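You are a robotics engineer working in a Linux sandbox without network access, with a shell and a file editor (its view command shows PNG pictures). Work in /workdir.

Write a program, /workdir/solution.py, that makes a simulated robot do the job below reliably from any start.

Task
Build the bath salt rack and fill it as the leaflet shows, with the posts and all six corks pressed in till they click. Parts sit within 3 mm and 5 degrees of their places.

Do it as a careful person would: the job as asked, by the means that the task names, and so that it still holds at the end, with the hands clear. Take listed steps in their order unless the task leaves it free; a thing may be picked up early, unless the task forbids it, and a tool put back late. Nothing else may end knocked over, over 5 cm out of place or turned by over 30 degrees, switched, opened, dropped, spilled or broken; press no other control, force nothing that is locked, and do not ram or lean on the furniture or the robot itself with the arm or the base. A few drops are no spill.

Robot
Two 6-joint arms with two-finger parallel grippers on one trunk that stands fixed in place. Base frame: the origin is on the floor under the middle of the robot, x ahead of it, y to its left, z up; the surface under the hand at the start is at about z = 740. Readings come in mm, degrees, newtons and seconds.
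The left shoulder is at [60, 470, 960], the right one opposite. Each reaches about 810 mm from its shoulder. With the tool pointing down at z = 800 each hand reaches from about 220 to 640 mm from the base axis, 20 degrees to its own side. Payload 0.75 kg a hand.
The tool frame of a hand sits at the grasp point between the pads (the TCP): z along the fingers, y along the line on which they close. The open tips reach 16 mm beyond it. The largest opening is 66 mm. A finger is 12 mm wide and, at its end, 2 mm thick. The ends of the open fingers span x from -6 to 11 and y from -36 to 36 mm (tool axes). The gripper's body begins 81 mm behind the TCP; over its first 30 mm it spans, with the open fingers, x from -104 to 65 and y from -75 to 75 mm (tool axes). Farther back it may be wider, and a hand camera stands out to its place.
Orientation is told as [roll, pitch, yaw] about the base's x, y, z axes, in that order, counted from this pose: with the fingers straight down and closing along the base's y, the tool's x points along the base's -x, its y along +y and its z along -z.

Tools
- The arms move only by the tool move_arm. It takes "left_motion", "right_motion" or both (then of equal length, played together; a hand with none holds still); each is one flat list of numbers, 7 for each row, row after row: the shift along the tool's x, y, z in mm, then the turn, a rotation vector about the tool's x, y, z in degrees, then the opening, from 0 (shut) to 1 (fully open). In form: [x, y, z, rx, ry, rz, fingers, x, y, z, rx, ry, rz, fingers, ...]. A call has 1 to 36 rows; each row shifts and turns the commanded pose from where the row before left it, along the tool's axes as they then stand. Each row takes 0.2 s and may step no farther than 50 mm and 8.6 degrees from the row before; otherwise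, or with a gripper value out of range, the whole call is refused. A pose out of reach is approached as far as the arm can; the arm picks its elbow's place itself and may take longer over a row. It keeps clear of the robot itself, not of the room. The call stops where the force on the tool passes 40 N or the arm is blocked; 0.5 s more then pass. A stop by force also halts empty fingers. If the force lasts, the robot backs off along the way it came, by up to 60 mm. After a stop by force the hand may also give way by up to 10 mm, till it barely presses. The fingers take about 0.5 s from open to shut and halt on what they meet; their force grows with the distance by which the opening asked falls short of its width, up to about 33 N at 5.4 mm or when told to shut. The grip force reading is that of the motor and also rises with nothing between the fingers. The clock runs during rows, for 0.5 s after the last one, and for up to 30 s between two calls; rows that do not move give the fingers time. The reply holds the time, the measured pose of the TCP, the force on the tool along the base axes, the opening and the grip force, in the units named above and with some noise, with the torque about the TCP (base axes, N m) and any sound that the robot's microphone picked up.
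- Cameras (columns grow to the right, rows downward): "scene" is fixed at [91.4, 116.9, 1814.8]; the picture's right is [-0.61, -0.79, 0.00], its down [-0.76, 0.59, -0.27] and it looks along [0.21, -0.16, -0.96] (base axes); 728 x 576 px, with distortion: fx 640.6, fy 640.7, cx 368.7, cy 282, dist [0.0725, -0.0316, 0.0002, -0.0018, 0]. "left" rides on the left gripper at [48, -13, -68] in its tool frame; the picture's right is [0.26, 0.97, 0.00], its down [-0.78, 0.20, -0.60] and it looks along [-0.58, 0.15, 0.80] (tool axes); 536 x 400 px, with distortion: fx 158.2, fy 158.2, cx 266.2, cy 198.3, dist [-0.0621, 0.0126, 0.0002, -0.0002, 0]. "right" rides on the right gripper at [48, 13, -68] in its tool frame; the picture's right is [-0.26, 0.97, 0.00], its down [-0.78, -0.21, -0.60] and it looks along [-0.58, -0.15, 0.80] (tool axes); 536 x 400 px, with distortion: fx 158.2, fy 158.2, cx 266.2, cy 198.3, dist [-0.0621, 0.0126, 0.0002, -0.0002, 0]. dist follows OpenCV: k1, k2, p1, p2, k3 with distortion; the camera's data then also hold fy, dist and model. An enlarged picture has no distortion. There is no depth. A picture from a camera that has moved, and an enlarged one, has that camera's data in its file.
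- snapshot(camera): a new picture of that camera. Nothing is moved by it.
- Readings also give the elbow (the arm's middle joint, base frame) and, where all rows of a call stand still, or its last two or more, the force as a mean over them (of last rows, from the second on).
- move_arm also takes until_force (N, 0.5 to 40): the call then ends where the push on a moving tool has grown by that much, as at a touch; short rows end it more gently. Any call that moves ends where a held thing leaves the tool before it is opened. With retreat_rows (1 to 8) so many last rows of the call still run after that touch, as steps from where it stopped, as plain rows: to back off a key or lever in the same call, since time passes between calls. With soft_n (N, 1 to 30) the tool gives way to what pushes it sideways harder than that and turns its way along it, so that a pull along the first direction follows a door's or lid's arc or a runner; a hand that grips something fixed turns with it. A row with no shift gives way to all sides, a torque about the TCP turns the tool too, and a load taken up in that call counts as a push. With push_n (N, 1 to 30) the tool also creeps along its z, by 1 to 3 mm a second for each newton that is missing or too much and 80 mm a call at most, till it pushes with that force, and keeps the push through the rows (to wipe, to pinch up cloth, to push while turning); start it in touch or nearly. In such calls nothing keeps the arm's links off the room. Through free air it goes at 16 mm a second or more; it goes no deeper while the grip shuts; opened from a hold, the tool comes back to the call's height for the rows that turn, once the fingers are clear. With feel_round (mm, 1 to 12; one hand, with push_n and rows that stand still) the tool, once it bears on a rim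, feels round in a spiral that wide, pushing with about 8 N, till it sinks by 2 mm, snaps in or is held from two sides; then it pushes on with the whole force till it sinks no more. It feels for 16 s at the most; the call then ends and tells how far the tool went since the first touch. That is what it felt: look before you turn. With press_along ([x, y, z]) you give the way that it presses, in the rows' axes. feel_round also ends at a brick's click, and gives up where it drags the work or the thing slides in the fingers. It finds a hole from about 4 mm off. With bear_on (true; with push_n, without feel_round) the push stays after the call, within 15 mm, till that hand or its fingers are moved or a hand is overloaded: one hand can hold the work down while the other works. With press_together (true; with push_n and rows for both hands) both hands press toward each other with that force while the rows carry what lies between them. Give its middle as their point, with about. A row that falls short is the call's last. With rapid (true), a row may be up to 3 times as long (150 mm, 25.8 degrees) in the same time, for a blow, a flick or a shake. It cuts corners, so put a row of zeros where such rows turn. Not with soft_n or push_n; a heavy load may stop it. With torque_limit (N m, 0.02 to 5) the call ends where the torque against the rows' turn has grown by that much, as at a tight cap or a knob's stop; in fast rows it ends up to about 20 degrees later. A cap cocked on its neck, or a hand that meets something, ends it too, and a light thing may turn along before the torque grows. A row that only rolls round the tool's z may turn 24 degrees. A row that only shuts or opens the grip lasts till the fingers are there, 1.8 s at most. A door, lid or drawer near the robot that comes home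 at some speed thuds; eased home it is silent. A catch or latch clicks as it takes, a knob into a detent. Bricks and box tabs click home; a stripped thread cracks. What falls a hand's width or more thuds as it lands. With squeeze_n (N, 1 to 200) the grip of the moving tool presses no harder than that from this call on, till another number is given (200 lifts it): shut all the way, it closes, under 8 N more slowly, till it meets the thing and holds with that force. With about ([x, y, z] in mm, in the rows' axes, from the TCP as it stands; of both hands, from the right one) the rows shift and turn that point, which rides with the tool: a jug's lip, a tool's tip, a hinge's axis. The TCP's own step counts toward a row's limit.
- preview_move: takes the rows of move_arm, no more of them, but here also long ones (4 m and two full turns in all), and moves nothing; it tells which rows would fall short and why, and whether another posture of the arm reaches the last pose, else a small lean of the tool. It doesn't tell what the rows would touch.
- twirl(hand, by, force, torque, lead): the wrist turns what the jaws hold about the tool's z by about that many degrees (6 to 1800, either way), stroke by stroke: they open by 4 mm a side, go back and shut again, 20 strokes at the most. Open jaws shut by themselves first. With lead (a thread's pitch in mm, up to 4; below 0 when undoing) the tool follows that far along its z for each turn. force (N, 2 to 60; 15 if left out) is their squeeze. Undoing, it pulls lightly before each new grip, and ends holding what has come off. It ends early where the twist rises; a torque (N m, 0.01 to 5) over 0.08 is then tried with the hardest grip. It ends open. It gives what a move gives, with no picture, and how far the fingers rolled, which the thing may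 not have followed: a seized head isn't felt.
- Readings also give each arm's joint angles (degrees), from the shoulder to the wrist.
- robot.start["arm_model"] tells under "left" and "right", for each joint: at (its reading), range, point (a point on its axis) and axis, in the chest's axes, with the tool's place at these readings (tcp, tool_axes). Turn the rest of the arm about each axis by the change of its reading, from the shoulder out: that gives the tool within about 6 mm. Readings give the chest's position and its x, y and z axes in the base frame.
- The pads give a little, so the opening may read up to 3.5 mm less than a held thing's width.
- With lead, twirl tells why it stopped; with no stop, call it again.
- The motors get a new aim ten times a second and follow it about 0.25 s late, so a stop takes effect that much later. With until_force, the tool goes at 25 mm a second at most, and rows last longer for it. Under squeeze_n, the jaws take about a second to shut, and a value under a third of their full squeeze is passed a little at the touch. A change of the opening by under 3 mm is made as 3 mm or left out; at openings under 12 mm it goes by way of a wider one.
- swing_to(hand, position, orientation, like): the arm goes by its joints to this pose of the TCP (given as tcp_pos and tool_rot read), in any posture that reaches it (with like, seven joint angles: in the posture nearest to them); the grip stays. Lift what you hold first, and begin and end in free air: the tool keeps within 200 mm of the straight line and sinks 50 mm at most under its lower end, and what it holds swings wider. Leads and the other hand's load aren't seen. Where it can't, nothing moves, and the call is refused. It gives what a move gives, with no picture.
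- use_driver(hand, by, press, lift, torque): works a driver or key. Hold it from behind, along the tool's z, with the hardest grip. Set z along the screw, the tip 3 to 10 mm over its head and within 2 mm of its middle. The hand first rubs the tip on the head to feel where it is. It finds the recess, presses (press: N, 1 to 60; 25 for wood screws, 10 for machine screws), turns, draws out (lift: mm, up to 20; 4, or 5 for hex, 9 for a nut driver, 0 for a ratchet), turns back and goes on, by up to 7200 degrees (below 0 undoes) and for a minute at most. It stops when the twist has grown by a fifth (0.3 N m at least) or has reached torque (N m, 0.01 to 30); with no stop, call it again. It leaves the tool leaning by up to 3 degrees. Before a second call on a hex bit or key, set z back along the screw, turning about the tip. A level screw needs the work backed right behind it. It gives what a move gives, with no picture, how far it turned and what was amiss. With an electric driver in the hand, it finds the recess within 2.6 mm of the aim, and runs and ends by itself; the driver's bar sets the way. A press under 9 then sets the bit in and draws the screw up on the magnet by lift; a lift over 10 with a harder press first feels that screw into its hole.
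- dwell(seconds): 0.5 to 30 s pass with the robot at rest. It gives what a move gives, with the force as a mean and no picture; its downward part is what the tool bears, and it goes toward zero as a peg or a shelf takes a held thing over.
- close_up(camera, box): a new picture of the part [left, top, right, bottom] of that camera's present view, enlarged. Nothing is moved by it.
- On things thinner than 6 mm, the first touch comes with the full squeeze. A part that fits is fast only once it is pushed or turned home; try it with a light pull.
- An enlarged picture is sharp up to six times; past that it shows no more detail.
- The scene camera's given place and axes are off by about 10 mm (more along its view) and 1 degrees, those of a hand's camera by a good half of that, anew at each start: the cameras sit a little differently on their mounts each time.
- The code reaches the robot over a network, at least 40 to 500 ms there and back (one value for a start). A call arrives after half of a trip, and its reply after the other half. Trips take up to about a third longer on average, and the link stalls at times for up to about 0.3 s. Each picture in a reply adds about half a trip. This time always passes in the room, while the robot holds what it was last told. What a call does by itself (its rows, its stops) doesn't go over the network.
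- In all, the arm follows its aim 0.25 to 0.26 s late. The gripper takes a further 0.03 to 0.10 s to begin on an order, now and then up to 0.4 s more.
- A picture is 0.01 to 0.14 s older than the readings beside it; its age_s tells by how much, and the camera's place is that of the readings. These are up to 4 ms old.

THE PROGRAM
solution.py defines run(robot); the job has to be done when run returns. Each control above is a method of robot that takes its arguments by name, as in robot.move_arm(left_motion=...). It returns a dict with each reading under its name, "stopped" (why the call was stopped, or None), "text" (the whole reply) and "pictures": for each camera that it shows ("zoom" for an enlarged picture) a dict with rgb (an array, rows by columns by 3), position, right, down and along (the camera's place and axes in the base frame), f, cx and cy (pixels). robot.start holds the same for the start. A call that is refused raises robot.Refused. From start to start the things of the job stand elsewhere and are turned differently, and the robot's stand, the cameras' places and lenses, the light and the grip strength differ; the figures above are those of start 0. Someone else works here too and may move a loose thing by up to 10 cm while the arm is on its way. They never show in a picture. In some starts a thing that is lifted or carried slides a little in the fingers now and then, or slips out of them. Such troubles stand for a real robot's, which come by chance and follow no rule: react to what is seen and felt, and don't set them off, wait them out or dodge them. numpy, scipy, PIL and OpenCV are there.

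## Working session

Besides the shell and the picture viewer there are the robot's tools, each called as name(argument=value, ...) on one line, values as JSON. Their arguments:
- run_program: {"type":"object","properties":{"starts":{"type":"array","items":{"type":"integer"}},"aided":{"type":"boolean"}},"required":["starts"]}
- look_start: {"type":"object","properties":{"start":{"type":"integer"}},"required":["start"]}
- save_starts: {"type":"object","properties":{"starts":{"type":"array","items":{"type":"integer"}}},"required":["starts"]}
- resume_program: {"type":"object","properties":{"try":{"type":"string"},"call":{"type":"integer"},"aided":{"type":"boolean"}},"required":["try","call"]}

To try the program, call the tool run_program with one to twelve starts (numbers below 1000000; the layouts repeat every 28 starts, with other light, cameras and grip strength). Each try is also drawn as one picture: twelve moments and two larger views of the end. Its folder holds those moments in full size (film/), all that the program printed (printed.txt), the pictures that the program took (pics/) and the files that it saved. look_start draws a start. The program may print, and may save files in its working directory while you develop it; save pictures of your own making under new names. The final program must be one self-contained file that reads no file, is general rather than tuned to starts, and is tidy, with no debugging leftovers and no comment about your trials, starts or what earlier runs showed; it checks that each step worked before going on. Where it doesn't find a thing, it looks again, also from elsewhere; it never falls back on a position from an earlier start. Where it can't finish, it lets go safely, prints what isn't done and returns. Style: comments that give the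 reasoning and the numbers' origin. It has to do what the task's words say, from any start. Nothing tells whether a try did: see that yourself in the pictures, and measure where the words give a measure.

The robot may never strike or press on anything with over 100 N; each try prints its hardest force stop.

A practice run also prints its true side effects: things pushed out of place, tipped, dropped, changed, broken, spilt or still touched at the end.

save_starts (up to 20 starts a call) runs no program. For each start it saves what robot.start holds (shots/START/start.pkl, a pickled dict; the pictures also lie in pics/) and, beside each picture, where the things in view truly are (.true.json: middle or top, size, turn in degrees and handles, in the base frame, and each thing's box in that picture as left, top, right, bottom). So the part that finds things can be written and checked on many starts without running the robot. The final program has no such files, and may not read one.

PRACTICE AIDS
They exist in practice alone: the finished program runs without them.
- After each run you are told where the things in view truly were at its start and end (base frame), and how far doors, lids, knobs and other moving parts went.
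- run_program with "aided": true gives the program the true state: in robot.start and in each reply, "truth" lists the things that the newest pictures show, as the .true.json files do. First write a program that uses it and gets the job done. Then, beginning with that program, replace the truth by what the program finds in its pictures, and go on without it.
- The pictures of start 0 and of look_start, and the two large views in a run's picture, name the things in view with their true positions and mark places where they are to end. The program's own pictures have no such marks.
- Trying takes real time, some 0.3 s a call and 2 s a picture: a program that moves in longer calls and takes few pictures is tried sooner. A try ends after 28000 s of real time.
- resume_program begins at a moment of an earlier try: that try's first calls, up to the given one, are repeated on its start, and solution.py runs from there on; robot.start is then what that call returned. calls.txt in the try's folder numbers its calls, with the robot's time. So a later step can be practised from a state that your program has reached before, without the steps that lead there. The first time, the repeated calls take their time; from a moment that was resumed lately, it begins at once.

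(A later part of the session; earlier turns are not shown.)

```bash
cd /workdir && cat dev/pk.py; python3 dev/pk.py cork 027; python3 dev/pk.py cork 025; grep -c "cork does not find" runs/025*/log.txt runs/024*/log.txt
```

```text
import sys,re,glob,numpy as np
np.set_printoptions(suppress=True,precision=1,linewidth=200)
want=sys.argv[1]
for f in sorted(sum([glob.glob(f'runs/{a}*/log.txt') for a in sys.argv[2:]],[])):
    name=None;seq=[];q=None
    for l in open(f):
        m=re.match(r'\[\d+\] plan (.*?) (left|right) ([\d.inf]+) ?([\d.]+)?',l)
        if m: name=m[1];lean=m[4]
        m=re.search(r' travel (left|right) \[([^\]]*)\].*\[([^\]]*)\] (\S+)',l)
        if m: q=np.array(m[3].split(),float)
        m=re.match(r'\[(\d+)\]   enter (\d+) (\S+) (\S+) (\S+)',l)
        if m:
            seq.append('(%.1f %.1f %s%.1f)'%(float(m[3]),float(m[4]),'IN' if float(m[5])<-2.5 else 'z',float(m[5])))
        if 'DONE' in l or 'TROUBLE' in l:
            if seq and want in name: print(f[14:16],lean,int(q[1]),int(q[5]),*seq)
            seq=[]
10 5.0 40 -1 (-0.2 -0.7 z0.4) (-1.0 -0.6 z0.2) (-0.9 -0.1 z0.2) (-2.0 -0.0 z0.1) (-0.1 -0.0 z0.6) (-2.0 -1.0 IN-4.8)
10 0.0 37 -58 (-1.2 1.2 z-0.4) (-1.5 0.9 z-0.5) (-1.3 0.9 z-0.4) (-0.8 -1.3 z-0.4) (0.6 -1.4 IN-4.9)
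10 0.0 31 -21 (-2.7 -0.8 IN-5.9)
10 20.0 14 -35 (-0.1 -0.3 z0.2) (-1.6 -0.6 z0.0) (-1.8 1.0 z-0.2) (-1.9 -0.9 z-0.1) (1.1 -0.1 z0.1) (-0.9 -1.2 z0.3) (-3.6 0.4 z0.2) (-3.8 1.0 z0.2) (-1.8 -1.5 z0.5) (0.8 0.1 z0.5) (2.1 -0.0 z0.3) (2.0 1.3 z0.4)
10 20.0 17 -69 (1.0 -1.8 z0.7) (-1.7 -1.1 z0.7) (-0.7 0.5 z0.7) (-2.1 -1.0 z0.4) (-0.2 0.1 z0.6) (-0.2 -0.2 z0.6) (-2.6 -0.7 z0.6) (-1.9 1.4 z0.4) (-2.6 -2.5 z0.5) (1.3 -0.1 z0.5) (1.8 -2.1 z0.8) (2.7 -0.9 z0.7)
10 20.0 23 -95 (-0.3 -0.0 z-0.6) (-1.7 -1.0 z-0.9) (-2.1 0.1 z-0.9) (-1.7 -0.8 z-0.6) (-0.8 -1.2 IN-6.8)
10 0.0 20 -56 (-1.3 0.1 IN-3.5)
10 20.0 6 -47 (0.8 -0.4 z1.8) (-1.3 -0.5 z1.4) (-0.7 0.2 z1.5) (-0.9 -0.6 z1.6) (1.3 0.1 z1.8) (0.1 -0.4 z1.3) (-1.3 -0.8 z1.2) (-1.0 0.3 z1.2) (-2.0 -0.9 z1.0) (2.6 0.1 z1.3) (0.8 -0.8 z1.2) (1.4 1.1 z1.4)
10 20.0 14 -95 (-0.5 -0.5 z0.3) (-0.6 -0.9 z0.3) (-0.9 0.9 z0.1) (-1.6 -1.3 z0.2) (0.7 -0.4 z0.5) (-0.2 -0.3 z0.2) (-2.6 -0.9 z0.1) (-3.0 1.9 z0.2) (-2.5 -2.8 z0.1) (0.7 -1.4 z0.3) (1.4 -1.9 z0.2) (2.5 -0.5 z0.2)
10 20.0 18 111 (-2.1 2.0 IN-3.3)
10 30.0 49 -2 (0.8 -1.1 z1.4) (-1.1 -0.2 z0.3) (-2.0 -0.5 z0.4) (-1.6 -0.3 z0.4) (1.0 -0.8 z0.5) (0.7 -1.3 z1.9) (-1.7 -1.2 z1.5) (-2.2 0.3 z1.5) (-1.9 -0.8 z1.1) (1.0 -1.1 z1.2) (1.0 -0.8 z1.0) (0.6 -0.4 z0.6)
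10 30.0 49 33 (-2.1 0.4 IN-7.1)
10 25.0 44 -3 (0.8 -1.1 z0.1) (-0.5 -0.3 z-0.1) (-0.9 -0.3 z-0.1) (-1.9 -0.6 z-0.2) (0.3 -0.5 z0.1) (-0.5 -0.3 z0.2) (-3.2 -0.5 z-0.2) (-2.2 0.8 z-0.0) (-2.1 -1.1 z-0.3) (0.8 -0.6 z-0.4) (1.0 -0.9 z-0.5) (0.8 -0.7 z-0.5)
10 25.0 45 -37 (-0.5 0.3 z0.3) (0.2 -0.3 z0.7) (-0.5 0.5 z0.5) (-0.8 -0.5 z0.4) (0.8 -0.3 z0.7) (0.4 -0.6 z0.8) (-2.4 -0.2 z0.3) (-2.4 -0.1 z0.3) (-3.0 -0.9 z0.5) (2.4 -0.1 z0.9) (2.4 -2.3 z0.3) (2.4 -0.4 z0.5)
10 25.0 42 33 (-0.1 0.1 z1.4) (0.6 1.0 z1.4) (-1.0 2.8 z1.5) (-0.6 1.1 z1.4) (0.3 1.0 z1.7) (0.6 -0.1 z1.3) (-3.4 0.5 z0.9) (-2.7 1.9 z1.1) (-1.7 -1.0 z1.1) (1.8 -1.4 z0.7) (1.8 -1.4 z0.7) (1.6 0.1 z0.9)
10 25.0 52 -67 (0.2 -1.9 z1.5) (-1.1 -1.2 z1.4) (-0.2 -0.9 z1.5) (-1.1 -1.9 z1.4) (1.2 -1.1 z1.3) (-0.0 -1.2 z1.5) (-1.8 -1.2 z1.3) (-2.2 0.8 z1.4) (-2.9 -2.2 z1.4) (0.7 -0.1 z1.7) (1.5 -1.0 z1.8) (-1.9 1.3 IN-8.6)
10 40.0 33 -47 (0.0 -0.2 z0.9) (-2.1 -0.1 z0.8) (-1.1 0.3 z0.7) (-1.4 -1.7 z0.9) (1.5 -0.7 z1.2) (-0.2 -0.9 z1.6) (-1.2 -1.7 z1.2) (-1.4 0.5 z1.5) (-2.0 -1.1 z1.6) (0.8 -0.9 z1.3) (0.8 -0.8 z1.3) (1.3 2.3 z1.5)
10 40.0 32 42 (-1.2 0.6 IN-6.4)
10 10.0 41 -2 (0.2 0.3 z0.2) (-0.4 0.2 z0.1) (-1.5 0.4 z0.1) (-0.9 0.0 z0.0) (0.3 -0.4 z0.2) (-1.0 0.2 z-0.0) (-1.9 0.1 z0.1) (-2.9 1.5 z-0.2) (-2.6 -0.7 z-0.1) (1.9 -0.9 z0.0) (3.0 -1.8 z0.2) (-0.9 0.9 IN-6.7)
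10 20.0 34 -71 (1.4 -1.0 z0.1) (-1.8 -0.6 z-0.2) (-2.4 -0.8 z-0.2) (-2.7 -0.6 z-0.3) (1.6 -1.1 z-0.0) (-1.0 -0.5 z-0.1) (-2.5 -0.1 z-0.3) (-2.5 0.2 z-0.2) (-2.6 -3.7 z-0.2) (0.6 -3.8 z0.1) (2.0 -2.0 z0.0) (2.7 -1.1 z0.2)
10 20.0 32 -42 (0.8 -1.9 z0.0) (-2.0 -0.2 z0.1) (-1.9 0.4 z0.5) (-2.0 -1.9 z0.1) (2.5 -0.6 z0.2) (0.1 -0.9 z0.4) (-3.0 -0.8 z0.2) (-2.3 1.2 z0.5) (-2.5 -2.0 z0.1) (1.3 -0.3 z0.5) (1.2 -0.6 z0.5) (1.6 -0.0 z0.3)
10 20.0 29 -12 (0.5 -0.1 z0.3) (-2.2 -0.9 z0.3) (-2.8 1.0 z0.0) (-2.1 -0.6 z0.1) (1.2 -0.8 z0.5) (-0.8 -1.2 z0.3) (-2.2 -1.5 z0.3) (-2.3 1.0 z0.3) (-1.8 -1.6 z0.1) (1.0 -1.4 z0.1) (1.0 -1.3 z0.1) (1.0 -0.9 z-0.3)
10 20.0 41 -94 (0.9 -2.0 z-0.0) (-1.1 -1.7 z0.0) (-2.3 -1.2 z-0.1) (-3.4 0.2 IN-6.4)
10 20.0 31 -81 (-0.6 -1.7 z1.0) (-0.9 -1.2 z1.3) (-1.3 -0.4 z1.2) (-1.8 -1.1 z0.9) (-0.3 -1.4 z1.1) (-0.2 -1.4 z0.9) (-2.5 -1.2 z0.5) (-2.1 0.6 z0.5) (-2.6 -2.0 z0.7) (0.7 -0.9 z0.7) (1.0 -1.9 z0.8) (2.7 0.6 z1.0)
10 20.0 22 11 (0.6 -0.4 z0.7) (1.0 0.1 z0.8) (-0.9 1.0 z0.5) (-1.3 -0.8 z0.4) (-0.5 -0.2 z0.3) (-0.2 0.7 z0.4) (-1.1 0.1 z0.5) (-1.9 0.4 z0.3) (-3.5 -2.4 z0.0) (1.0 -1.3 z0.7) (1.8 -2.4 z0.8) (1.1 3.6 z0.5)
10 20.0 22 -24 (0.8 -0.4 z0.6) (0.3 -0.5 z0.5) (-0.1 0.1 z0.3) (-1.6 -0.3 z0.1) (-0.5 0.8 z0.3) (-0.6 0.5 z0.5) (-1.5 -1.3 z0.3) (-1.7 1.4 z0.4) (-2.2 -3.3 z0.3) (1.1 0.4 z0.5) (1.1 -2.2 z0.5) (-2.4 2.1 IN-7.5)
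85 20.0 29 28 (1.0 0.2 z1.3) (0.3 0.9 z1.0) (-0.9 2.1 z1.1) (-3.1 -0.1 z-2.5) (-2.1 -0.5 IN-6.6)
85 20.0 23 -42 (-0.7 -0.9 z0.6) (-0.6 -0.4 z0.7) (-1.4 -0.0 z0.9) (-1.8 -1.4 z0.7) (-0.3 -1.2 z0.5) (-0.5 -1.2 z0.8) (-2.1 -0.7 z0.6) (-3.4 0.9 z0.2) (-1.5 -1.1 z0.6) (1.4 -0.0 z0.5) (1.6 -0.3 z0.5) (2.0 -0.1 z0.2)
85 20.0 20 -7 (0.2 -0.8 z0.8) (-2.0 -0.5 z0.7) (-2.3 1.6 z0.4) (-1.5 -0.5 z0.8) (-0.8 0.0 z0.4) (0.1 1.4 z1.0) (-1.4 0.7 z0.8) (-1.9 2.1 z0.8) (-2.2 -0.5 z0.7) (1.1 -0.5 z1.0) (1.5 -1.1 z1.1) (1.9 0.5 z1.0)
85 20.0 26 -76 (2.2 -0.8 z0.6) (-1.0 -0.4 z0.2) (-1.4 -0.4 z0.3) (-2.7 -0.5 z0.2) (-0.4 0.1 z0.6) (-1.5 -0.9 z0.1) (-2.3 -0.9 z0.2) (-1.9 0.5 z0.4) (-3.7 -2.0 z-0.2) (0.7 -0.5 z0.5) (1.9 -1.3 z0.1) (2.8 0.7 z0.1)
85 20.0 20 32 (-0.2 -0.2 z0.6) (-1.5 0.8 z0.9) (-2.0 0.5 z0.8) (-1.4 0.3 z1.0) (-0.5 0.0 z1.0) (0.1 -0.8 z1.1) (-2.0 -0.2 z1.1) (-2.2 2.6 z1.1) (-1.9 -1.8 z1.3) (1.9 -0.3 z1.3) (-1.8 -1.8 IN-5.6)
85 10.0 22 -14 (0.1 -1.2 z0.3) (-1.2 -0.5 z-0.1) (-2.2 1.4 z0.1) (-2.5 0.0 z0.2) (-0.4 -0.1 z0.3) (-0.0 1.2 z0.6) (-2.0 -0.2 z0.5) (-3.4 1.3 z0.3) (-1.6 -1.1 z0.4) (1.5 -0.4 z0.5) (-1.1 -2.9 IN-6.5)
85 10.0 17 -35 (-1.4 -0.3 IN-5.7)
85 20.0 7 -41 (2.1 -1.1 z0.7) (-0.9 -0.0 z0.2) (-0.9 1.5 z0.1) (-2.1 -0.4 z-2.5) (-1.4 -0.1 z-2.3) (0.8 -1.1 z0.4) (-2.1 -0.9 z0.1) (-2.5 2.6 z0.0) (-3.2 -3.7 z0.0) (-0.2 -2.5 z-0.2) (0.8 -2.1 z-0.0) (1.9 3.2 z-0.3)
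85 20.0 14 45 (0.3 -1.1 z-0.4) (-0.7 -1.5 z-0.6) (-0.2 2.9 z-0.3) (-1.1 -1.3 z-0.3) (1.1 0.4 z-0.5) (-0.5 -0.8 z-0.6) (-1.1 -0.5 z-0.6) (-1.4 0.6 z-0.5) (-2.4 -1.0 z-0.7) (0.8 0.6 z-0.2) (1.1 -1.2 z-0.5) (-0.7 0.9 IN-4.9)
85 20.0 4 -65 (1.0 -0.6 z0.0) (-2.1 -0.2 z-0.1) (-0.8 0.0 z-0.1) (-1.7 -1.5 z-0.1) (-0.2 -0.3 z0.1) (0.7 -1.0 z0.7) (-1.9 -1.4 z0.5) (-1.8 1.1 z0.2) (-2.6 -2.5 z0.0) (-1.1 -1.5 z0.1) (-0.3 -2.8 z-0.0) (0.2 -1.6 z-0.0)
85 20.0 9 -95 (1.6 -1.5 z1.1) (-0.8 -0.7 z1.2) (0.1 1.0 z1.3) (-2.9 -1.1 z1.1) (0.0 0.2 z1.3) (-0.5 -1.1 z0.8) (-2.1 -0.7 z0.9) (-1.2 1.1 z0.9) (-2.3 -1.8 z0.9) (0.6 0.6 z1.1) (-0.0 -1.1 z0.9) (-2.1 2.4 IN-6.2)
88 30.0 33 -32 (-0.8 -1.5 z-0.8) (-1.2 -0.7 z-0.8) (-2.1 0.1 z-0.9) (-2.5 -2.2 z-0.9) (1.1 -2.5 z-0.6) (-0.1 -2.0 z-0.9) (-2.7 -1.5 z-1.1) (-3.0 1.6 z-1.6) (-2.3 -2.0 z-1.4) (0.4 -1.6 z-0.8) (1.8 -1.9 z-0.7) (1.3 0.1 z-0.8)
88 30.0 31 9 (0.5 -0.6 z0.8) (-1.0 0.3 z0.5) (-1.1 1.3 z0.7) (-0.4 0.4 z0.3) (2.8 -0.7 z0.3) (0.5 -0.1 z1.1) (-1.9 -0.7 z0.7) (-3.2 1.0 z0.4) (-3.2 -2.6 z0.2) (1.4 -0.9 z0.6) (1.0 -2.1 z0.2) (1.2 2.1 z0.3)
88 30.0 42 -75 (0.7 -2.1 z0.9) (-1.5 -0.9 z0.8) (-1.9 2.1 z0.9) (-2.0 -0.8 z1.0) (1.1 -0.4 z0.9) (-1.1 -1.0 z0.9) (-3.0 -0.6 z0.8) (-2.6 -0.4 z0.8) (-3.3 -1.9 z0.6) (-0.8 1.2 IN-7.8)
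88 5.0 43 -1 (-0.2 -0.2 z1.5) (-0.8 -0.9 z1.3) (-1.9 0.9 z1.2) (-1.2 -0.3 z1.4) (-0.5 -2.0 IN-5.3)
88 20.0 25 24 (1.6 0.5 z0.6) (-2.6 -0.3 z0.4) (-3.4 0.4 z0.4) (-1.7 -1.1 z0.5) (2.1 -0.9 z0.7) (-0.4 0.0 z1.1) (-1.6 -0.8 z0.8) (-2.4 0.7 z1.0) (-1.9 -1.3 z1.0) (1.0 -0.8 z1.2) (1.4 -1.3 z1.0) (1.4 0.3 z0.8)
88 20.0 24 -10 (0.3 -0.2 z1.3) (0.1 -0.9 z1.1) (-0.9 0.6 z1.0) (-0.7 -0.8 z0.8) (0.3 0.9 z1.2) (-0.1 -0.4 z1.0) (-2.6 -0.2 z1.0) (-2.5 0.4 z1.0) (-3.3 -0.8 z0.8) (2.5 -0.4 z1.1) (2.2 -0.8 z1.3) (1.3 0.5 z1.0)
88 20.0 25 -48 (-0.1 -0.5 z0.0) (-0.7 -0.2 z-0.1) (0.2 0.4 z0.2) (-1.9 -1.2 z-0.1) (1.9 -0.8 z0.1) (-0.3 -0.6 z0.1) (-2.4 -0.2 z0.1) (-2.0 0.7 z0.2) (-2.6 -2.8 z-0.1) (2.7 -1.6 z0.8) (2.9 -1.3 z0.6) (1.4 0.2 z0.1)
88 20.0 31 -76 (0.6 -0.2 z-0.1) (-1.8 -0.9 z-0.3) (-1.2 -0.3 z-0.1) (-1.6 -1.0 z-0.4) (1.6 -0.4 z0.1) (-0.0 -2.2 z0.2) (-1.8 -1.4 z0.3) (-2.1 2.5 z0.1) (-3.1 -1.8 z-0.0) (1.8 -1.0 z0.3) (1.9 -2.2 z0.0) (2.0 -0.2 z0.2)
88 20.0 38 -97 (0.3 -1.8 z0.5) (-1.3 -1.3 z0.5) (-1.5 0.2 z0.5) (-1.8 -2.6 z0.4) (1.3 -1.0 z0.5) (-0.6 -1.1 z0.6) (-1.8 -0.4 z0.5) (-1.8 0.6 z0.5) (-3.6 -2.6 z0.4) (3.1 -1.6 z0.2) (1.7 -2.8 z0.1) (-1.9 2.6 IN-6.6)
88 5.0 28 -9 (0.5 0.7 z0.8) (-1.6 -0.6 z0.6) (-1.2 1.0 z0.4) (-1.5 -1.9 z0.7) (-0.7 0.0 z0.5) (-1.3 -1.1 z0.5) (-2.9 -0.6 z0.2) (-3.4 1.1 z0.1) (-2.4 -3.0 z0.2) (0.6 -1.4 IN-5.1)
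88 0.0 26 -36 (-0.1 -0.4 z0.5) (-1.2 -0.5 z0.4) (-1.7 1.1 z0.4) (-1.3 -1.9 z0.7) (0.9 -1.8 z0.8) (-0.1 0.1 z0.2) (-2.5 -0.2 z0.0) (-3.2 0.5 z-0.1) (-1.1 -1.1 z-0.2) (3.7 -0.5 z-0.1) (0.8 -0.9 z-0.6) (0.6 0.9 z-0.8)
88 0.0 24 -64 (0.1 -0.3 z0.2) (-0.3 -0.4 z0.1) (0.4 0.1 z0.2) (-1.1 -0.9 z0.0) (-0.5 -0.7 z0.1) (0.9 -0.6 z0.4) (-2.8 -1.5 z-0.0) (-2.5 1.7 z0.1) (-3.3 -1.6 z0.1) (-0.8 -1.2 z0.2) (1.2 -1.4 z0.6) (-1.7 0.3 IN-5.8)
88 20.0 15 -73 (0.9 -1.2 z0.2) (-1.2 -0.4 z0.2) (-1.6 2.0 z0.0) (-1.2 -0.7 z0.0) (0.4 1.2 z0.3) (0.5 -0.9 z0.3) (-1.9 0.2 z0.2) (-2.5 0.5 z0.3) (-2.4 -1.3 z0.1) (2.3 -0.7 z0.7) (2.2 -2.8 z0.1) (2.2 0.1 z0.1)
88 20.0 9 24 (1.0 0.7 z1.0) (0.3 -0.1 z0.8) (-0.9 1.3 z0.8) (-2.0 -0.4 z0.9) (0.9 0.2 z0.7) (-0.6 0.8 z1.1) (-2.1 0.4 z0.8) (-3.2 2.1 z0.7) (-1.2 0.4 z0.8) (1.4 0.1 z0.5) (0.6 -3.0 z0.0) (1.1 0.9 z0.3)
88 20.0 10 -47 (-0.4 -0.9 z0.2) (-1.5 -0.8 z0.3) (-2.7 0.9 z0.4) (-1.4 0.4 z0.4) (-0.2 -0.8 IN-4.7)
90 5.0 31 -36 (-2.8 0.4 IN-5.4)
90 10.0 21 16 (-2.1 0.6 IN-7.2)
90 0.0 22 7 (-2.0 -0.3 IN-5.4)
90 10.0 10 -6 (0.3 -0.5 z0.0) (-1.4 -0.9 z-0.0) (-1.4 0.2 z-0.0) (-1.9 -1.0 z-0.2) (0.7 0.1 z-0.9) (-0.5 -0.8 z0.1) (-1.0 -0.5 z0.1) (-2.0 2.1 z-0.2) (-3.4 -2.2 z0.1) (0.5 -0.7 z0.1) (2.0 -2.0 z0.3) (1.7 2.9 z0.3)
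90 10.0 14 -83 (1.9 -1.2 z-0.2) (-1.2 -0.7 z-0.3) (-3.5 1.8 IN-3.8)
90 5.0 9 -67 (0.7 -0.2 z-0.8) (-0.3 -0.1 z-0.9) (-1.0 0.1 z-1.1) (-1.5 -1.2 z-0.7) (-0.3 -1.2 z-0.8) (-0.6 -0.9 z-0.7) (-2.8 0.3 z-0.9) (-2.2 2.0 z-0.8) (-2.5 -2.0 z-0.9) (1.0 -0.3 IN-3.6)
90 15.0 0 -56 (-2.7 -0.2 IN-4.9)
91 25.0 39 -47 (0.2 -0.3 z0.6) (0.5 -0.4 z0.5) (-0.3 0.9 z0.2) (-2.5 0.4 IN-3.3)
91 15.0 29 26 (0.6 -0.3 z0.5) (-0.5 0.2 z0.3) (-1.9 1.1 z0.2) (-0.4 -1.0 z0.4) (1.9 -1.1 z0.4) (-0.1 1.3 z0.7) (-2.4 0.4 z0.4) (-2.9 1.8 z0.5) (-2.5 -0.7 z0.5) (-1.9 -1.1 IN-7.4)
91 0.0 39 -63 (1.1 -0.9 z-0.2) (-1.2 1.1 z-0.2) (-2.4 1.1 z-0.6) (-1.8 -1.1 z-0.2) (2.4 -2.3 z-0.1) (-0.1 -0.1 z-0.3) (-2.4 0.4 z-0.6) (-2.3 4.7 z-0.4) (-1.1 -3.4 z-0.3) (0.3 -1.7 IN-4.8)
91 5.0 30 -68 (0.3 -0.2 z-0.2) (-0.1 -2.2 z-0.5) (-0.7 0.8 z-0.7) (-0.7 -1.3 z-0.7) (-0.2 -1.2 z-0.7) (0.1 -0.2 z-0.4) (-2.2 0.1 z-0.5) (-1.4 3.1 z-0.7) (-2.8 0.2 z-0.5) (1.5 1.5 z-0.4) (2.9 -2.8 z-0.8) (2.2 -1.1 z-0.7)
91 5.0 29 -27 (1.4 0.8 z0.7) (-1.5 0.3 z0.4) (-0.4 2.2 z0.6) (-0.0 0.0 z1.0) (1.9 -0.3 z0.6) (-0.4 1.6 z0.7) (-2.5 0.8 z0.6) (-1.8 1.6 z0.6) (-2.2 -3.8 z0.6) (0.3 -0.9 IN-7.0)
91 5.0 24 43 (-0.2 1.0 z-0.1) (-1.5 -0.3 z-0.1) (-1.4 0.8 z-0.0) (-0.9 -0.9 z-0.2) (0.6 -0.1 z-0.0) (-0.5 -0.0 z-1.1) (-3.3 0.4 z-1.3) (-3.8 2.5 z-1.4) (-3.6 0.2 z-1.2) (1.1 -3.2 IN-5.7)
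91 20.0 11 -45 (1.3 -1.8 z0.2) (-0.5 -1.3 z0.1) (-1.8 0.2 z0.2) (-2.2 -1.2 z-0.1) (0.5 0.3 z0.1) (0.3 -0.3 z-0.2) (-2.8 0.2 z-0.6) (-2.0 3.0 z-0.7) (-3.9 -4.2 z-1.1) (1.6 0.1 z-0.4) (1.9 -2.4 z-0.5) (2.0 5.2 z-0.2)
91 20.0 19 -97 (0.5 0.1 z0.0) (-0.7 -1.4 z0.0) (-0.7 -1.8 z0.1) (-1.2 -1.9 z-0.2) (0.7 -0.1 z0.0) (0.2 -0.6 z0.1) (-2.0 -0.2 z-0.2) (-2.4 1.7 z-0.2) (-4.4 -2.2 z-0.6) (-1.0 -1.5 z-0.1) (0.1 -1.2 z0.1) (-1.1 0.6 IN-5.7)
93 40.0 52 0 (-3.1 1.1 IN-6.9)
93 40.0 43 -32 (-1.9 0.7 IN-8.9)
93 40.0 39 -52 (1.1 -0.5 z0.8) (-2.0 0.8 z0.4) (-1.1 1.1 z0.7) (-1.6 -0.8 z0.7) (1.6 -1.1 z1.1) (0.4 0.5 z0.7) (-1.1 0.0 z0.4) (-1.6 1.9 z0.3) (-3.3 -1.0 z0.5) (-0.4 -0.6 IN-8.6)
93 40.0 33 -59 (0.8 0.1 z-0.3) (-1.2 0.1 z-0.3) (-1.5 0.4 z-0.4) (-1.8 -1.0 z-0.5) (1.4 -1.1 z0.0) (-0.6 -1.7 z-0.1) (-1.7 -1.6 z-0.4) (-1.9 1.6 z-0.3) (-2.2 -0.6 z-0.4) (2.0 -0.6 z-0.1) (1.6 -1.4 z-0.0) (2.4 0.4 z0.0)
93 40.0 43 -76 (-0.1 -0.6 z-0.2) (-0.9 -1.9 z-0.6) (0.0 -0.7 z-0.3) (-1.7 0.8 z-0.3) (-2.0 -0.8 IN-8.7)
93 10.0 41 0 (-1.6 0.2 IN-6.0)
93 20.0 28 8 (0.3 -0.4 z-0.5) (-1.2 -1.5 IN-2.5)
95 40.0 42 -61 (0.8 -1.9 z0.4) (-1.1 -0.4 z0.2) (-0.8 0.4 z0.6) (-2.2 -1.1 z0.1) (-0.1 -1.1 z0.5) (-0.5 -0.8 z0.5) (-1.5 -1.5 z0.6) (-3.1 0.1 z0.8) (-3.2 -1.4 z0.1) (1.6 -0.8 z0.6) (1.0 -1.9 z0.3) (2.8 0.9 z0.5)
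95 40.0 39 47 (-1.7 0.1 IN-7.0)
95 20.0 43 -3 (0.4 -0.3 z1.2) (-0.2 0.1 z0.8) (-1.1 1.6 z0.5) (-1.3 -2.7 z0.3) (0.8 -2.2 z-0.0) (0.3 -0.6 z1.4) (-1.7 -0.2 z1.1) (-2.0 0.0 z0.9) (-1.8 -1.4 z1.1) (0.4 -0.3 z1.1) (1.8 -0.5 z1.3) (0.7 0.8 z0.7)
95 20.0 41 -37 (0.6 -1.7 z0.3) (-1.6 -0.9 z0.0) (-2.1 1.4 z-0.0) (-1.7 -2.1 z-0.2) (0.0 0.1 z0.1) (-0.3 -0.6 z0.7) (-3.3 -0.2 z0.2) (-3.6 0.8 z0.3) (-3.4 -1.7 z0.4) (1.8 -0.2 z0.8) (0.4 -1.3 IN-5.9)
95 10.0 45 -4 (-2.7 -0.4 IN-6.3)
95 10.0 38 -29 (0.4 0.2 z0.7) (0.2 0.4 z0.6) (-0.5 0.9 z0.5) (-1.6 -1.0 z0.5) (-0.1 -1.7 z0.6) (0.9 -0.6 z0.8) (-0.8 -0.4 z0.5) (-1.5 0.2 z0.8) (-2.5 -2.2 z0.7) (0.6 -0.2 z0.9) (0.9 -1.2 z0.8) (-1.2 0.1 IN-6.1)
95 0.0 38 -44 (-2.4 -0.1 IN-6.5)
95 20.0 24 -56 (1.3 -1.4 z1.1) (-0.7 -1.1 z0.4) (-1.0 -0.0 z0.3) (-1.4 -1.7 z0.4) (0.1 -0.6 z0.4) (0.6 -1.9 z0.9) (-1.7 -0.2 z0.7) (-2.7 1.2 z0.5) (-3.6 -1.0 z0.6) (0.8 1.0 z0.4) (2.6 -2.3 z0.5) (2.9 -0.4 z0.5)
95 20.0 31 -95 (-1.4 -0.4 IN-7.2)
96 40.0 46 -22 (-2.0 -0.4 IN-7.9)
96 25.0 49 2 (0.7 -0.8 z1.0) (-0.9 -0.7 z1.0) (-0.7 -0.2 z1.1) (-1.3 -0.8 z0.9) (1.0 -0.3 z0.9) (1.7 -0.2 z1.0) (-3.0 -0.3 z0.8) (-3.1 1.4 z0.7) (-1.9 -0.8 z0.6) (2.3 -0.7 z1.1) (2.0 -0.6 z1.0) (1.7 0.4 z0.9)
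96 25.0 52 -29 (1.1 -0.1 z1.0) (-2.0 -0.3 z0.8) (-1.8 0.3 z0.5) (-0.2 -0.2 z0.9) (0.5 -0.2 z1.0) (-0.4 -1.6 z0.6) (-2.2 -0.6 z0.6) (-2.6 0.9 z0.6) (-1.5 -1.9 z0.5) (1.8 -1.1 z0.7) (1.7 -1.6 z0.7) (1.1 -0.9 z0.8)
96 25.0 48 2 (0.9 0.0 z1.2) (-1.2 -0.2 z1.1) (-1.4 1.6 z1.1) (-1.2 -0.3 z1.0) (0.6 -0.3 z1.2) (0.1 -0.1 z1.5) (-0.9 -0.1 z1.4) (-2.0 1.4 z1.4) (-2.8 -3.6 z1.0) (1.1 -3.0 z-1.3) (1.4 -1.9 z-1.0) (1.6 -0.9 z-1.1)
96 25.0 49 -31 (-0.9 0.7 z1.5) (-2.5 0.4 z1.2) (-1.5 1.1 z1.3) (-1.5 0.2 z1.3) (1.5 0.5 z1.6) (1.3 0.6 z1.7) (-1.3 0.2 z1.4) (-2.1 0.9 z1.4) (-2.4 -3.0 z1.5) (0.4 -2.8 z1.5) (0.6 -2.7 z1.6) (2.5 2.2 z1.3)
96 25.0 42 39 (-2.4 0.7 IN-8.2)
96 40.0 41 -66 (0.5 -0.9 z1.2) (-1.4 -0.8 z1.4) (-0.8 1.1 z1.1) (-1.8 -3.0 z1.1) (1.5 -2.5 z1.6) (-0.7 -0.9 z1.3) (-2.1 -0.2 z1.2) (-1.9 0.0 z1.2) (-3.0 -1.1 z1.1) (0.8 -0.3 z1.0) (1.6 -0.9 z1.5) (1.1 0.1 z1.4)
96 40.0 35 50 (0.8 0.7 z1.1) (-1.9 2.5 z1.0) (-1.9 0.7 z1.1) (-1.2 -0.0 z1.1) (0.8 0.5 z1.2) (-3.3 0.3 IN-6.5)
96 40.0 37 -77 (-2.1 -0.7 IN-6.6)
96 10.0 39 0 (0.7 0.9 z0.8) (-1.1 0.2 z0.7) (-1.0 1.1 z0.5) (-1.0 -0.3 z0.3) (1.2 -0.8 z0.6) (0.6 0.7 z0.5) (-2.3 0.5 z0.6) (-3.0 1.1 z0.5) (-2.6 -1.3 z0.2) (2.6 -0.8 z0.8) (1.5 -4.5 z0.4) (1.9 -2.3 z0.7)
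96 10.0 40 -33 (1.4 0.1 z0.8) (-1.2 -0.3 z0.7) (-1.4 1.4 z0.6) (-2.2 -0.7 z0.5) (1.6 -0.4 z0.8) (0.3 0.1 z0.9) (-2.2 0.2 z0.4) (-2.3 1.4 z0.6) (-2.0 -1.5 z0.6) (0.1 -1.5 z0.7) (1.8 -1.6 z0.8) (1.3 -1.0 z0.6)
96 10.0 42 -60 (-0.0 0.4 z0.3) (-1.7 -0.0 z0.2) (-2.4 1.2 z0.3) (-1.7 -1.1 z0.3) (0.2 -0.9 z0.5) (1.4 0.5 z0.4) (-0.9 0.2 z0.2) (-0.8 1.3 z0.1) (-2.6 -1.3 z-0.1) (-0.3 0.3 z0.4) (0.8 -3.3 z0.1) (-0.7 1.7 IN-4.8)
96 20.0 29 -48 (0.6 -1.6 z-0.2) (-1.5 -1.1 z-0.1) (-1.7 0.0 z-0.1) (-1.8 -0.5 z-0.2) (1.2 0.4 z0.0) (-1.1 -0.7 z-0.3) (-1.8 -0.1 z0.0) (-2.8 2.9 z-0.1) (-1.3 -2.2 z-0.2) (0.4 -1.2 z0.0) (1.2 -1.2 z0.1) (1.8 0.1 z-0.0)
96 20.0 34 -74 (-0.6 -0.7 z0.6) (-0.5 -0.4 z0.6) (-1.4 0.5 z0.5) (-1.9 -0.8 z0.3) (0.6 -0.4 z0.5) (-0.2 -0.4 z0.7) (-2.3 -0.6 z0.4) (-3.1 1.1 z0.6) (-1.4 -1.5 z0.5) (1.4 -0.4 z0.6) (1.5 -1.6 z0.2) (2.6 -0.3 z0.4)
96 20.0 26 -3 (-0.3 -0.3 z0.4) (-0.4 -0.6 z0.4) (-0.8 0.2 z0.5) (-0.6 -0.4 z0.6) (0.8 -0.4 z0.7) (-0.7 0.1 z0.3) (-0.8 -0.7 z0.6) (-2.4 1.0 z0.3) (-3.6 -0.9 z0.2) (0.5 -0.8 z0.8) (0.9 -0.6 z0.8) (1.8 -0.3 z0.6)
96 20.0 42 -96 (1.3 -1.7 z1.1) (-0.3 -0.5 z1.0) (-0.6 0.1 z0.9) (-1.4 -1.9 z1.0) (0.9 -0.8 z1.2) (1.2 -1.3 z1.4) (-2.9 -0.5 z1.1) (-2.4 0.2 z1.1) (-3.6 -2.6 z1.1) (2.3 -1.5 z1.0) (-0.8 -1.0 IN-4.9)
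99 40.0 51 0 (-0.5 -0.7 z1.4) (-0.2 -0.2 z1.2) (0.4 0.2 z0.9) (0.3 -1.8 z1.0) (0.4 -0.7 z0.9) (1.1 1.9 z1.5) (-3.8 1.8 z1.3) (-2.6 2.1 z1.2) (-1.6 -0.9 z1.6) (3.2 0.5 z1.8) (2.5 0.9 z1.5) (0.3 1.4 z1.3)
99 40.0 55 40 (-1.1 1.0 IN-6.8)
99 30.0 50 0 (2.2 0.8 z1.6) (-1.7 -0.1 z1.5) (-1.0 1.9 z1.3) (-2.4 0.3 z1.2) (1.4 0.1 z1.2) (0.1 -0.5 z1.6) (-3.4 -0.7 z1.2) (-1.3 1.7 z1.7) (-0.6 -1.4 z1.5) (1.3 -0.8 z1.8) (2.0 -1.6 z1.7) (0.8 0.3 z1.3)
99 30.0 51 34 (1.0 -1.2 z1.6) (-0.3 0.3 z1.5) (-1.8 0.7 z1.2) (-0.6 -0.1 z1.5) (0.5 -0.3 z1.7) (0.2 0.2 z1.5) (-1.2 0.3 z1.2) (-2.7 1.1 z1.6) (-1.5 0.3 z1.3) (0.7 0.2 z1.6) (-2.2 -0.9 IN-8.6)
99 40.0 45 -66 (0.4 -1.5 z0.9) (-1.1 -1.0 z0.7) (-0.4 -0.6 z0.7) (-1.8 -0.5 z0.7) (0.7 -0.2 z1.0) (1.2 -0.1 z0.7) (-1.8 -0.2 z0.3) (-1.4 2.1 z0.7) (-2.2 -2.1 z0.6) (0.5 -0.1 z0.6) (0.6 -2.6 z0.6) (2.0 -0.4 z0.7)
99 40.0 37 34 (0.6 0.5 z0.9) (0.1 0.0 z0.7) (-1.8 0.8 z0.8) (-1.6 -2.8 z0.8) (0.2 -2.5 z0.9) (0.2 0.7 z0.7) (-1.8 1.3 z0.6) (-2.1 2.1 z0.6) (-1.9 -0.1 z0.9) (-0.1 -0.1 z0.7) (-1.2 -1.8 IN-8.4)
99 20.0 40 1 (0.0 0.8 z-0.8) (0.3 0.5 z-0.8) (-0.7 1.5 z-0.9) (-0.7 -0.2 z-0.9) (0.5 -0.3 z-0.7) (-1.4 -1.2 z-1.4) (-4.2 -0.7 z-1.6) (-3.1 3.3 z-1.5) (-2.2 -2.5 z-1.6) (2.4 -3.6 z-0.7) (3.6 -2.0 z-1.3) (2.7 -0.5 z-1.1)
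99 20.0 39 -31 (-0.2 -0.8 z0.4) (-0.5 0.0 z0.1) (-1.4 0.2 z0.1) (-2.3 -1.5 z-0.3) (0.4 1.3 z0.3) (0.4 -0.6 z0.4) (-0.9 -0.7 z0.2) (-1.3 1.0 z0.2) (-2.3 -4.1 z-0.0) (-0.5 -3.6 z0.1) (0.3 -0.6 z0.6) (0.8 5.5 z0.0)
99 20.0 39 34 (0.4 -1.1 z0.4) (-2.1 -0.3 z0.3) (-1.6 0.4 z0.1) (-1.1 -2.1 z0.2) (1.0 -2.1 z0.3) (0.4 -1.3 z0.6) (-1.8 -0.3 z0.5) (-3.7 2.3 z-0.1) (-2.7 0.1 z0.1) (1.1 -0.2 z0.9) (2.6 -5.6 z0.2) (2.4 -3.8 z0.1)
99 20.0 46 -60 (0.8 -1.0 z0.2) (-1.3 -1.0 z-0.2) (-1.3 1.0 z-0.3) (-0.9 -1.1 z0.1) (2.6 -0.3 z-0.6) (0.1 -1.3 z-0.1) (-1.8 -1.8 z-0.2) (-2.7 2.9 z-0.3) (-1.2 -4.2 z-0.3) (2.1 -0.9 z0.0) (1.6 -0.7 z-0.2) (1.4 1.0 z0.1)
99 20.0 36 1 (-0.2 0.1 z0.3) (-1.3 -1.2 z0.2) (-1.1 1.1 z0.1) (-1.1 0.2 z0.3) (-0.2 0.1 z0.2) (-0.5 2.1 z0.5) (-3.8 0.8 z0.2) (-4.4 0.7 z0.1) (-2.5 -0.8 z0.1) (0.7 -0.0 IN-8.0)
99 20.0 34 -20 (1.4 0.8 z-0.4) (-1.1 0.9 z-0.9) (-2.9 1.2 z-0.9) (-1.8 -1.8 z-1.1) (0.4 -1.0 z-0.7) (-0.8 0.3 z-0.1) (-1.3 -0.3 z-0.1) (-2.6 5.0 z-0.6) (-3.3 -0.3 z-0.5) (1.2 -1.6 z-0.1) (1.5 -1.2 z-0.1) (0.8 0.3 z-0.0)
99 20.0 39 -61 (-1.1 -0.9 z0.0) (-1.1 -0.7 z-0.0) (-1.3 0.3 z0.1) (-2.2 -1.4 z-0.3) (-0.3 0.5 z0.0) (-0.8 -2.0 z0.1) (-1.9 -1.9 z-0.0) (-1.2 0.2 z0.1) (-2.5 -2.7 z-0.2) (0.6 0.9 z0.2) (0.7 -2.8 z-0.0) (1.5 -0.5 z0.2)
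99 20.0 32 12 (0.7 -0.1 z-0.2) (0.8 0.3 z-0.2) (-0.2 1.1 z-0.2) (-1.5 -1.7 z-0.3) (-1.5 -1.1 z-0.4) (-1.1 0.8 z-0.2) (-1.1 0.2 z-0.2) (-2.8 1.7 z-0.4) (-3.3 -1.2 z-0.5) (1.8 0.2 z0.2) (1.9 -2.3 z-0.3) (1.5 0.8 z-0.3)
99 20.0 49 -84 (1.2 -1.1 z-0.3) (-1.8 -0.6 z-0.5) (-1.7 0.2 z-0.6) (-2.0 -2.1 z-0.3) (1.8 -1.9 z-0.6) (-0.1 -2.2 z-0.5) (-2.8 -0.5 z-0.6) (-1.2 0.6 z-0.4) (-1.2 -2.0 z-0.4) (-1.6 -0.1 IN-8.1)
99 20.0 32 -60 (1.0 -1.1 z0.5) (-1.2 -0.3 z0.2) (-1.6 -0.2 z0.1) (-1.6 -0.9 z0.4) (1.7 -0.4 z0.9) (-0.9 1.0 z0.2) (-1.9 -0.0 z0.3) (-2.8 2.1 z0.1) (-3.4 -4.9 z-0.1) (0.6 -0.1 IN-5.7)
58 5.0 29 -43 (-0.5 -2.3 IN-3.9)
58 20.0 18 -64 (1.9 -1.4 z-0.5) (0.2 1.3 IN-5.3)
58 10.0 14 -23 (-2.1 -0.8 IN-5.6)
58 15.0 23 -26 (-0.3 0.8 IN-5.9)
58 20.0 7 -96 (1.0 -1.9 z0.1) (-0.0 -0.3 z-2.1) (0.4 -0.2 z-2.0) (-0.2 -0.1 z-2.1) (0.4 -3.0 z-2.2) (1.5 -2.6 z-0.5) (-4.1 0.6 IN-4.1)
58 50.0 16 -134 (1.6 -1.1 z-0.1) (-2.5 -1.2 IN-6.2)
59 20.0 49 -7 (-0.9 0.2 IN-7.9)
59 15.0 46 7 (0.3 2.3 z-0.1) (-0.1 -2.0 IN-7.5)
59 20.0 37 -44 (-2.6 0.5 IN-8.3)
59 15.0 29 -43 (-0.3 -0.5 z-0.6) (-0.4 -0.4 IN-5.1)
59 5.0 33 -26 (-0.9 0.5 IN-5.3)
59 65.0 28 -124 (-2.6 -0.3 IN-7.6)
61 0.0 45 16 (-1.4 0.5 IN-7.5)
61 0.0 38 -44 (-1.0 -0.1 IN-6.2)
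61 20.0 28 39 (1.6 -1.4 z-0.4) (1.6 -0.9 z-0.8) (1.5 -1.0 z-0.9) (1.0 0.6 z-0.9) (0.5 -1.5 z-0.9) (1.1 -1.1 z-0.2) (-0.5 -1.2 z-0.3) (1.7 0.0 z-0.1) (1.0 0.7 z-0.3) (-1.2 -0.6 z-0.5) (1.4 -1.0 z-0.0) (0.6 1.3 IN-5.8)
61 0.0 26 -5 (-1.3 0.5 IN-5.9)
61 0.0 21 -13 (-1.5 0.0 IN-6.0)
61 20.0 13 -87 (2.9 -1.7 z-0.3) (1.9 -0.5 z-0.4) (0.3 -1.0 z-0.7) (-0.4 0.4 z-0.7) (0.2 -0.8 z-0.4) (2.2 -1.2 z-0.2) (-0.7 -0.7 z-0.2) (1.7 -0.2 z-0.4) (0.4 0.1 z-0.4) (-0.3 -0.3 z-0.2) (0.7 -1.3 z-0.2) (2.2 1.3 z-0.3)
61 20.0 8 -59 (0.3 -0.6 z-0.4) (1.5 -0.6 z-0.3) (1.2 0.3 z-0.2) (0.5 0.3 z-0.3) (0.1 -1.6 z-0.6) (0.4 0.1 z-0.5) (-1.1 0.0 z-0.7) (1.4 -0.2 z-0.7) (0.6 1.2 z-0.6) (-0.2 -1.6 z-0.4) (0.5 -1.9 z-0.3) (2.6 2.3 z-0.3)
61 20.0 18 -108 (-1.7 -1.1 IN-4.8)
64 40.0 44 -66 (1.0 -1.2 z0.6) (1.9 -0.9 z0.7) (1.3 -1.3 z0.8) (0.9 -0.4 z0.7) (1.0 0.3 z0.9) (0.9 -1.2 z0.8) (-1.1 -1.5 z0.7) (2.3 -0.6 z0.9) (1.1 -0.0 z0.7) (-0.3 -1.3 z0.6) (1.1 -2.1 z0.7) (-1.2 2.3 IN-9.0)
64 20.0 45 -45 (-0.1 -1.6 z-0.2) (2.3 -1.4 z-0.1) (1.1 -1.2 z-0.4) (0.6 -0.3 z-0.2) (0.0 -1.4 z-0.4) (1.6 -0.9 z-0.1) (-1.4 -0.6 z-0.4) (2.5 -1.4 z-0.2) (0.1 0.2 z-0.1) (-0.4 -1.4 z-0.4) (0.8 -1.8 z0.0) (1.3 1.4 z-0.3)
64 20.0 41 -17 (-1.9 0.5 IN-7.4)
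64 15.0 43 -56 (0.8 -0.3 z-0.5) (0.0 0.2 IN-5.9)
64 20.0 38 -78 (1.2 -1.8 z-0.2) (1.2 -1.5 z-0.5) (-0.5 -2.7 z-0.8) (0.5 4.1 z-0.1) (1.0 -2.0 z-0.1) (1.7 -0.8 z-0.1) (-0.5 -0.7 z-0.3) (0.1 -0.4 IN-7.8)
64 70.0 50 -120 (0.7 -2.2 z0.7) (2.1 -1.4 z-1.6) (-1.4 1.3 z-2.3) (1.3 -0.5 z-0.4) (0.5 -1.0 z-0.6) (1.5 -2.6 z0.0) (-1.4 -1.3 z0.2) (3.2 0.5 z-1.1) (-3.9 2.1 IN-7.1)
66 45.0 54 -93 (0.6 -2.1 z-0.8) (1.2 -1.4 z-0.9) (0.3 -1.3 z-1.3) (0.2 -0.1 z-1.6) (1.9 -0.9 z-1.8) (-1.8 -0.4 IN-8.0)
66 20.0 31 17 (-2.0 -0.7 IN-6.5)
66 10.0 37 -80 (-1.1 -0.1 IN-7.6)
66 15.0 28 -78 (-1.3 -0.6 IN-4.5)
66 20.0 24 -86 (-1.9 -0.5 IN-5.7)
66 20.0 11 -4 (-2.4 0.4 IN-6.6)
69 20.0 44 97 (-2.4 0.9 IN-7.5)
69 0.0 35 1 (-1.3 -0.1 IN-4.6)
69 20.0 16 29 (0.3 -1.0 z-0.3) (0.7 -0.0 z-0.3) (1.0 -0.4 z-0.4) (0.9 0.4 z-0.4) (0.7 -1.0 z-0.6) (0.3 -0.4 z-0.1) (-0.2 -0.6 z-0.1) (0.7 -1.1 z-0.1) (0.3 2.1 z-0.2) (-0.2 -1.2 z-0.3) (0.8 -3.4 z-0.3) (0.9 1.9 z-0.4)
69 20.0 27 -92 (0.4 -1.6 z-0.3) (1.8 -0.1 z-0.0) (1.1 -0.8 z-0.2) (1.1 0.6 z-0.0) (-1.4 -0.7 IN-6.3)
69 5.0 17 -19 (-2.6 -0.6 IN-4.5)
69 70.0 33 -133 (-0.9 -1.3 z-0.3) (2.6 -1.3 z-0.9) (-1.2 -0.1 IN-4.9)
69 55.0 8 45 (0.1 0.5 z-0.9) (3.8 -1.7 z-1.0) (1.2 -0.0 z-1.6) (-0.1 1.4 z-2.1) (1.4 -2.3 z-0.8) (-0.6 -0.4 z-1.7) (-2.4 1.3 z-1.4) (5.7 -1.3 z-1.3) (-0.2 1.4 z-2.2) (-1.9 -0.0 z-1.9) (1.9 -4.1 z-0.5) (-1.3 3.5 IN-6.8)
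70 10.0 44 16 (-2.3 0.1 IN-5.1)
70 0.0 44 -55 (-1.4 0.1 IN-5.2)
70 0.0 36 -32 (-2.0 -0.7 IN-6.6)
70 0.0 29 -44 (-1.3 -0.6 IN-5.8)
70 20.0 11 -12 (0.9 -0.3 z0.4) (2.8 0.2 z0.7) (0.8 -0.0 z0.4) (0.7 2.4 z0.3) (0.8 -2.5 z0.3) (0.7 0.6 z0.3) (-1.2 0.1 z0.1) (2.5 0.6 z0.4) (0.3 1.6 z0.1) (-0.2 -1.1 z0.2) (0.7 -1.2 z-0.0) (2.0 1.9 z0.4)
70 20.0 20 -83 (0.6 0.2 z-0.1) (2.4 0.4 z0.2) (0.3 0.0 z-0.1) (1.4 1.1 z0.1) (0.4 -1.3 z-0.0) (1.5 -0.6 z-0.3) (-0.7 -0.8 z-0.6) (1.3 0.6 z-0.2) (-0.3 1.8 z-0.3) (-0.0 -1.6 z-0.4) (1.7 -1.8 z-0.1) (-0.8 2.2 IN-4.4)
70 75.0 44 -131 (-2.4 1.1 IN-7.7)
runs/025_start58/log.txt:0
runs/025_start59/log.txt:0
runs/025_start61/log.txt:2
runs/025_start64/log.txt:1
runs/025_start65/log.txt:0
runs/025_start66/log.txt:0
runs/025_start69/log.txt:1
runs/025_start70/log.txt:1
runs/025_start71/log.txt:0
runs/025_start82/log.txt:0
runs/024_start0/log.txt:2
runs/024_start13/log.txt:0
runs/024_start22/log.txt:0
runs/024_start3/log.txt:0
runs/024_start5/log.txt:0
runs/024_start8/log.txt:0
```

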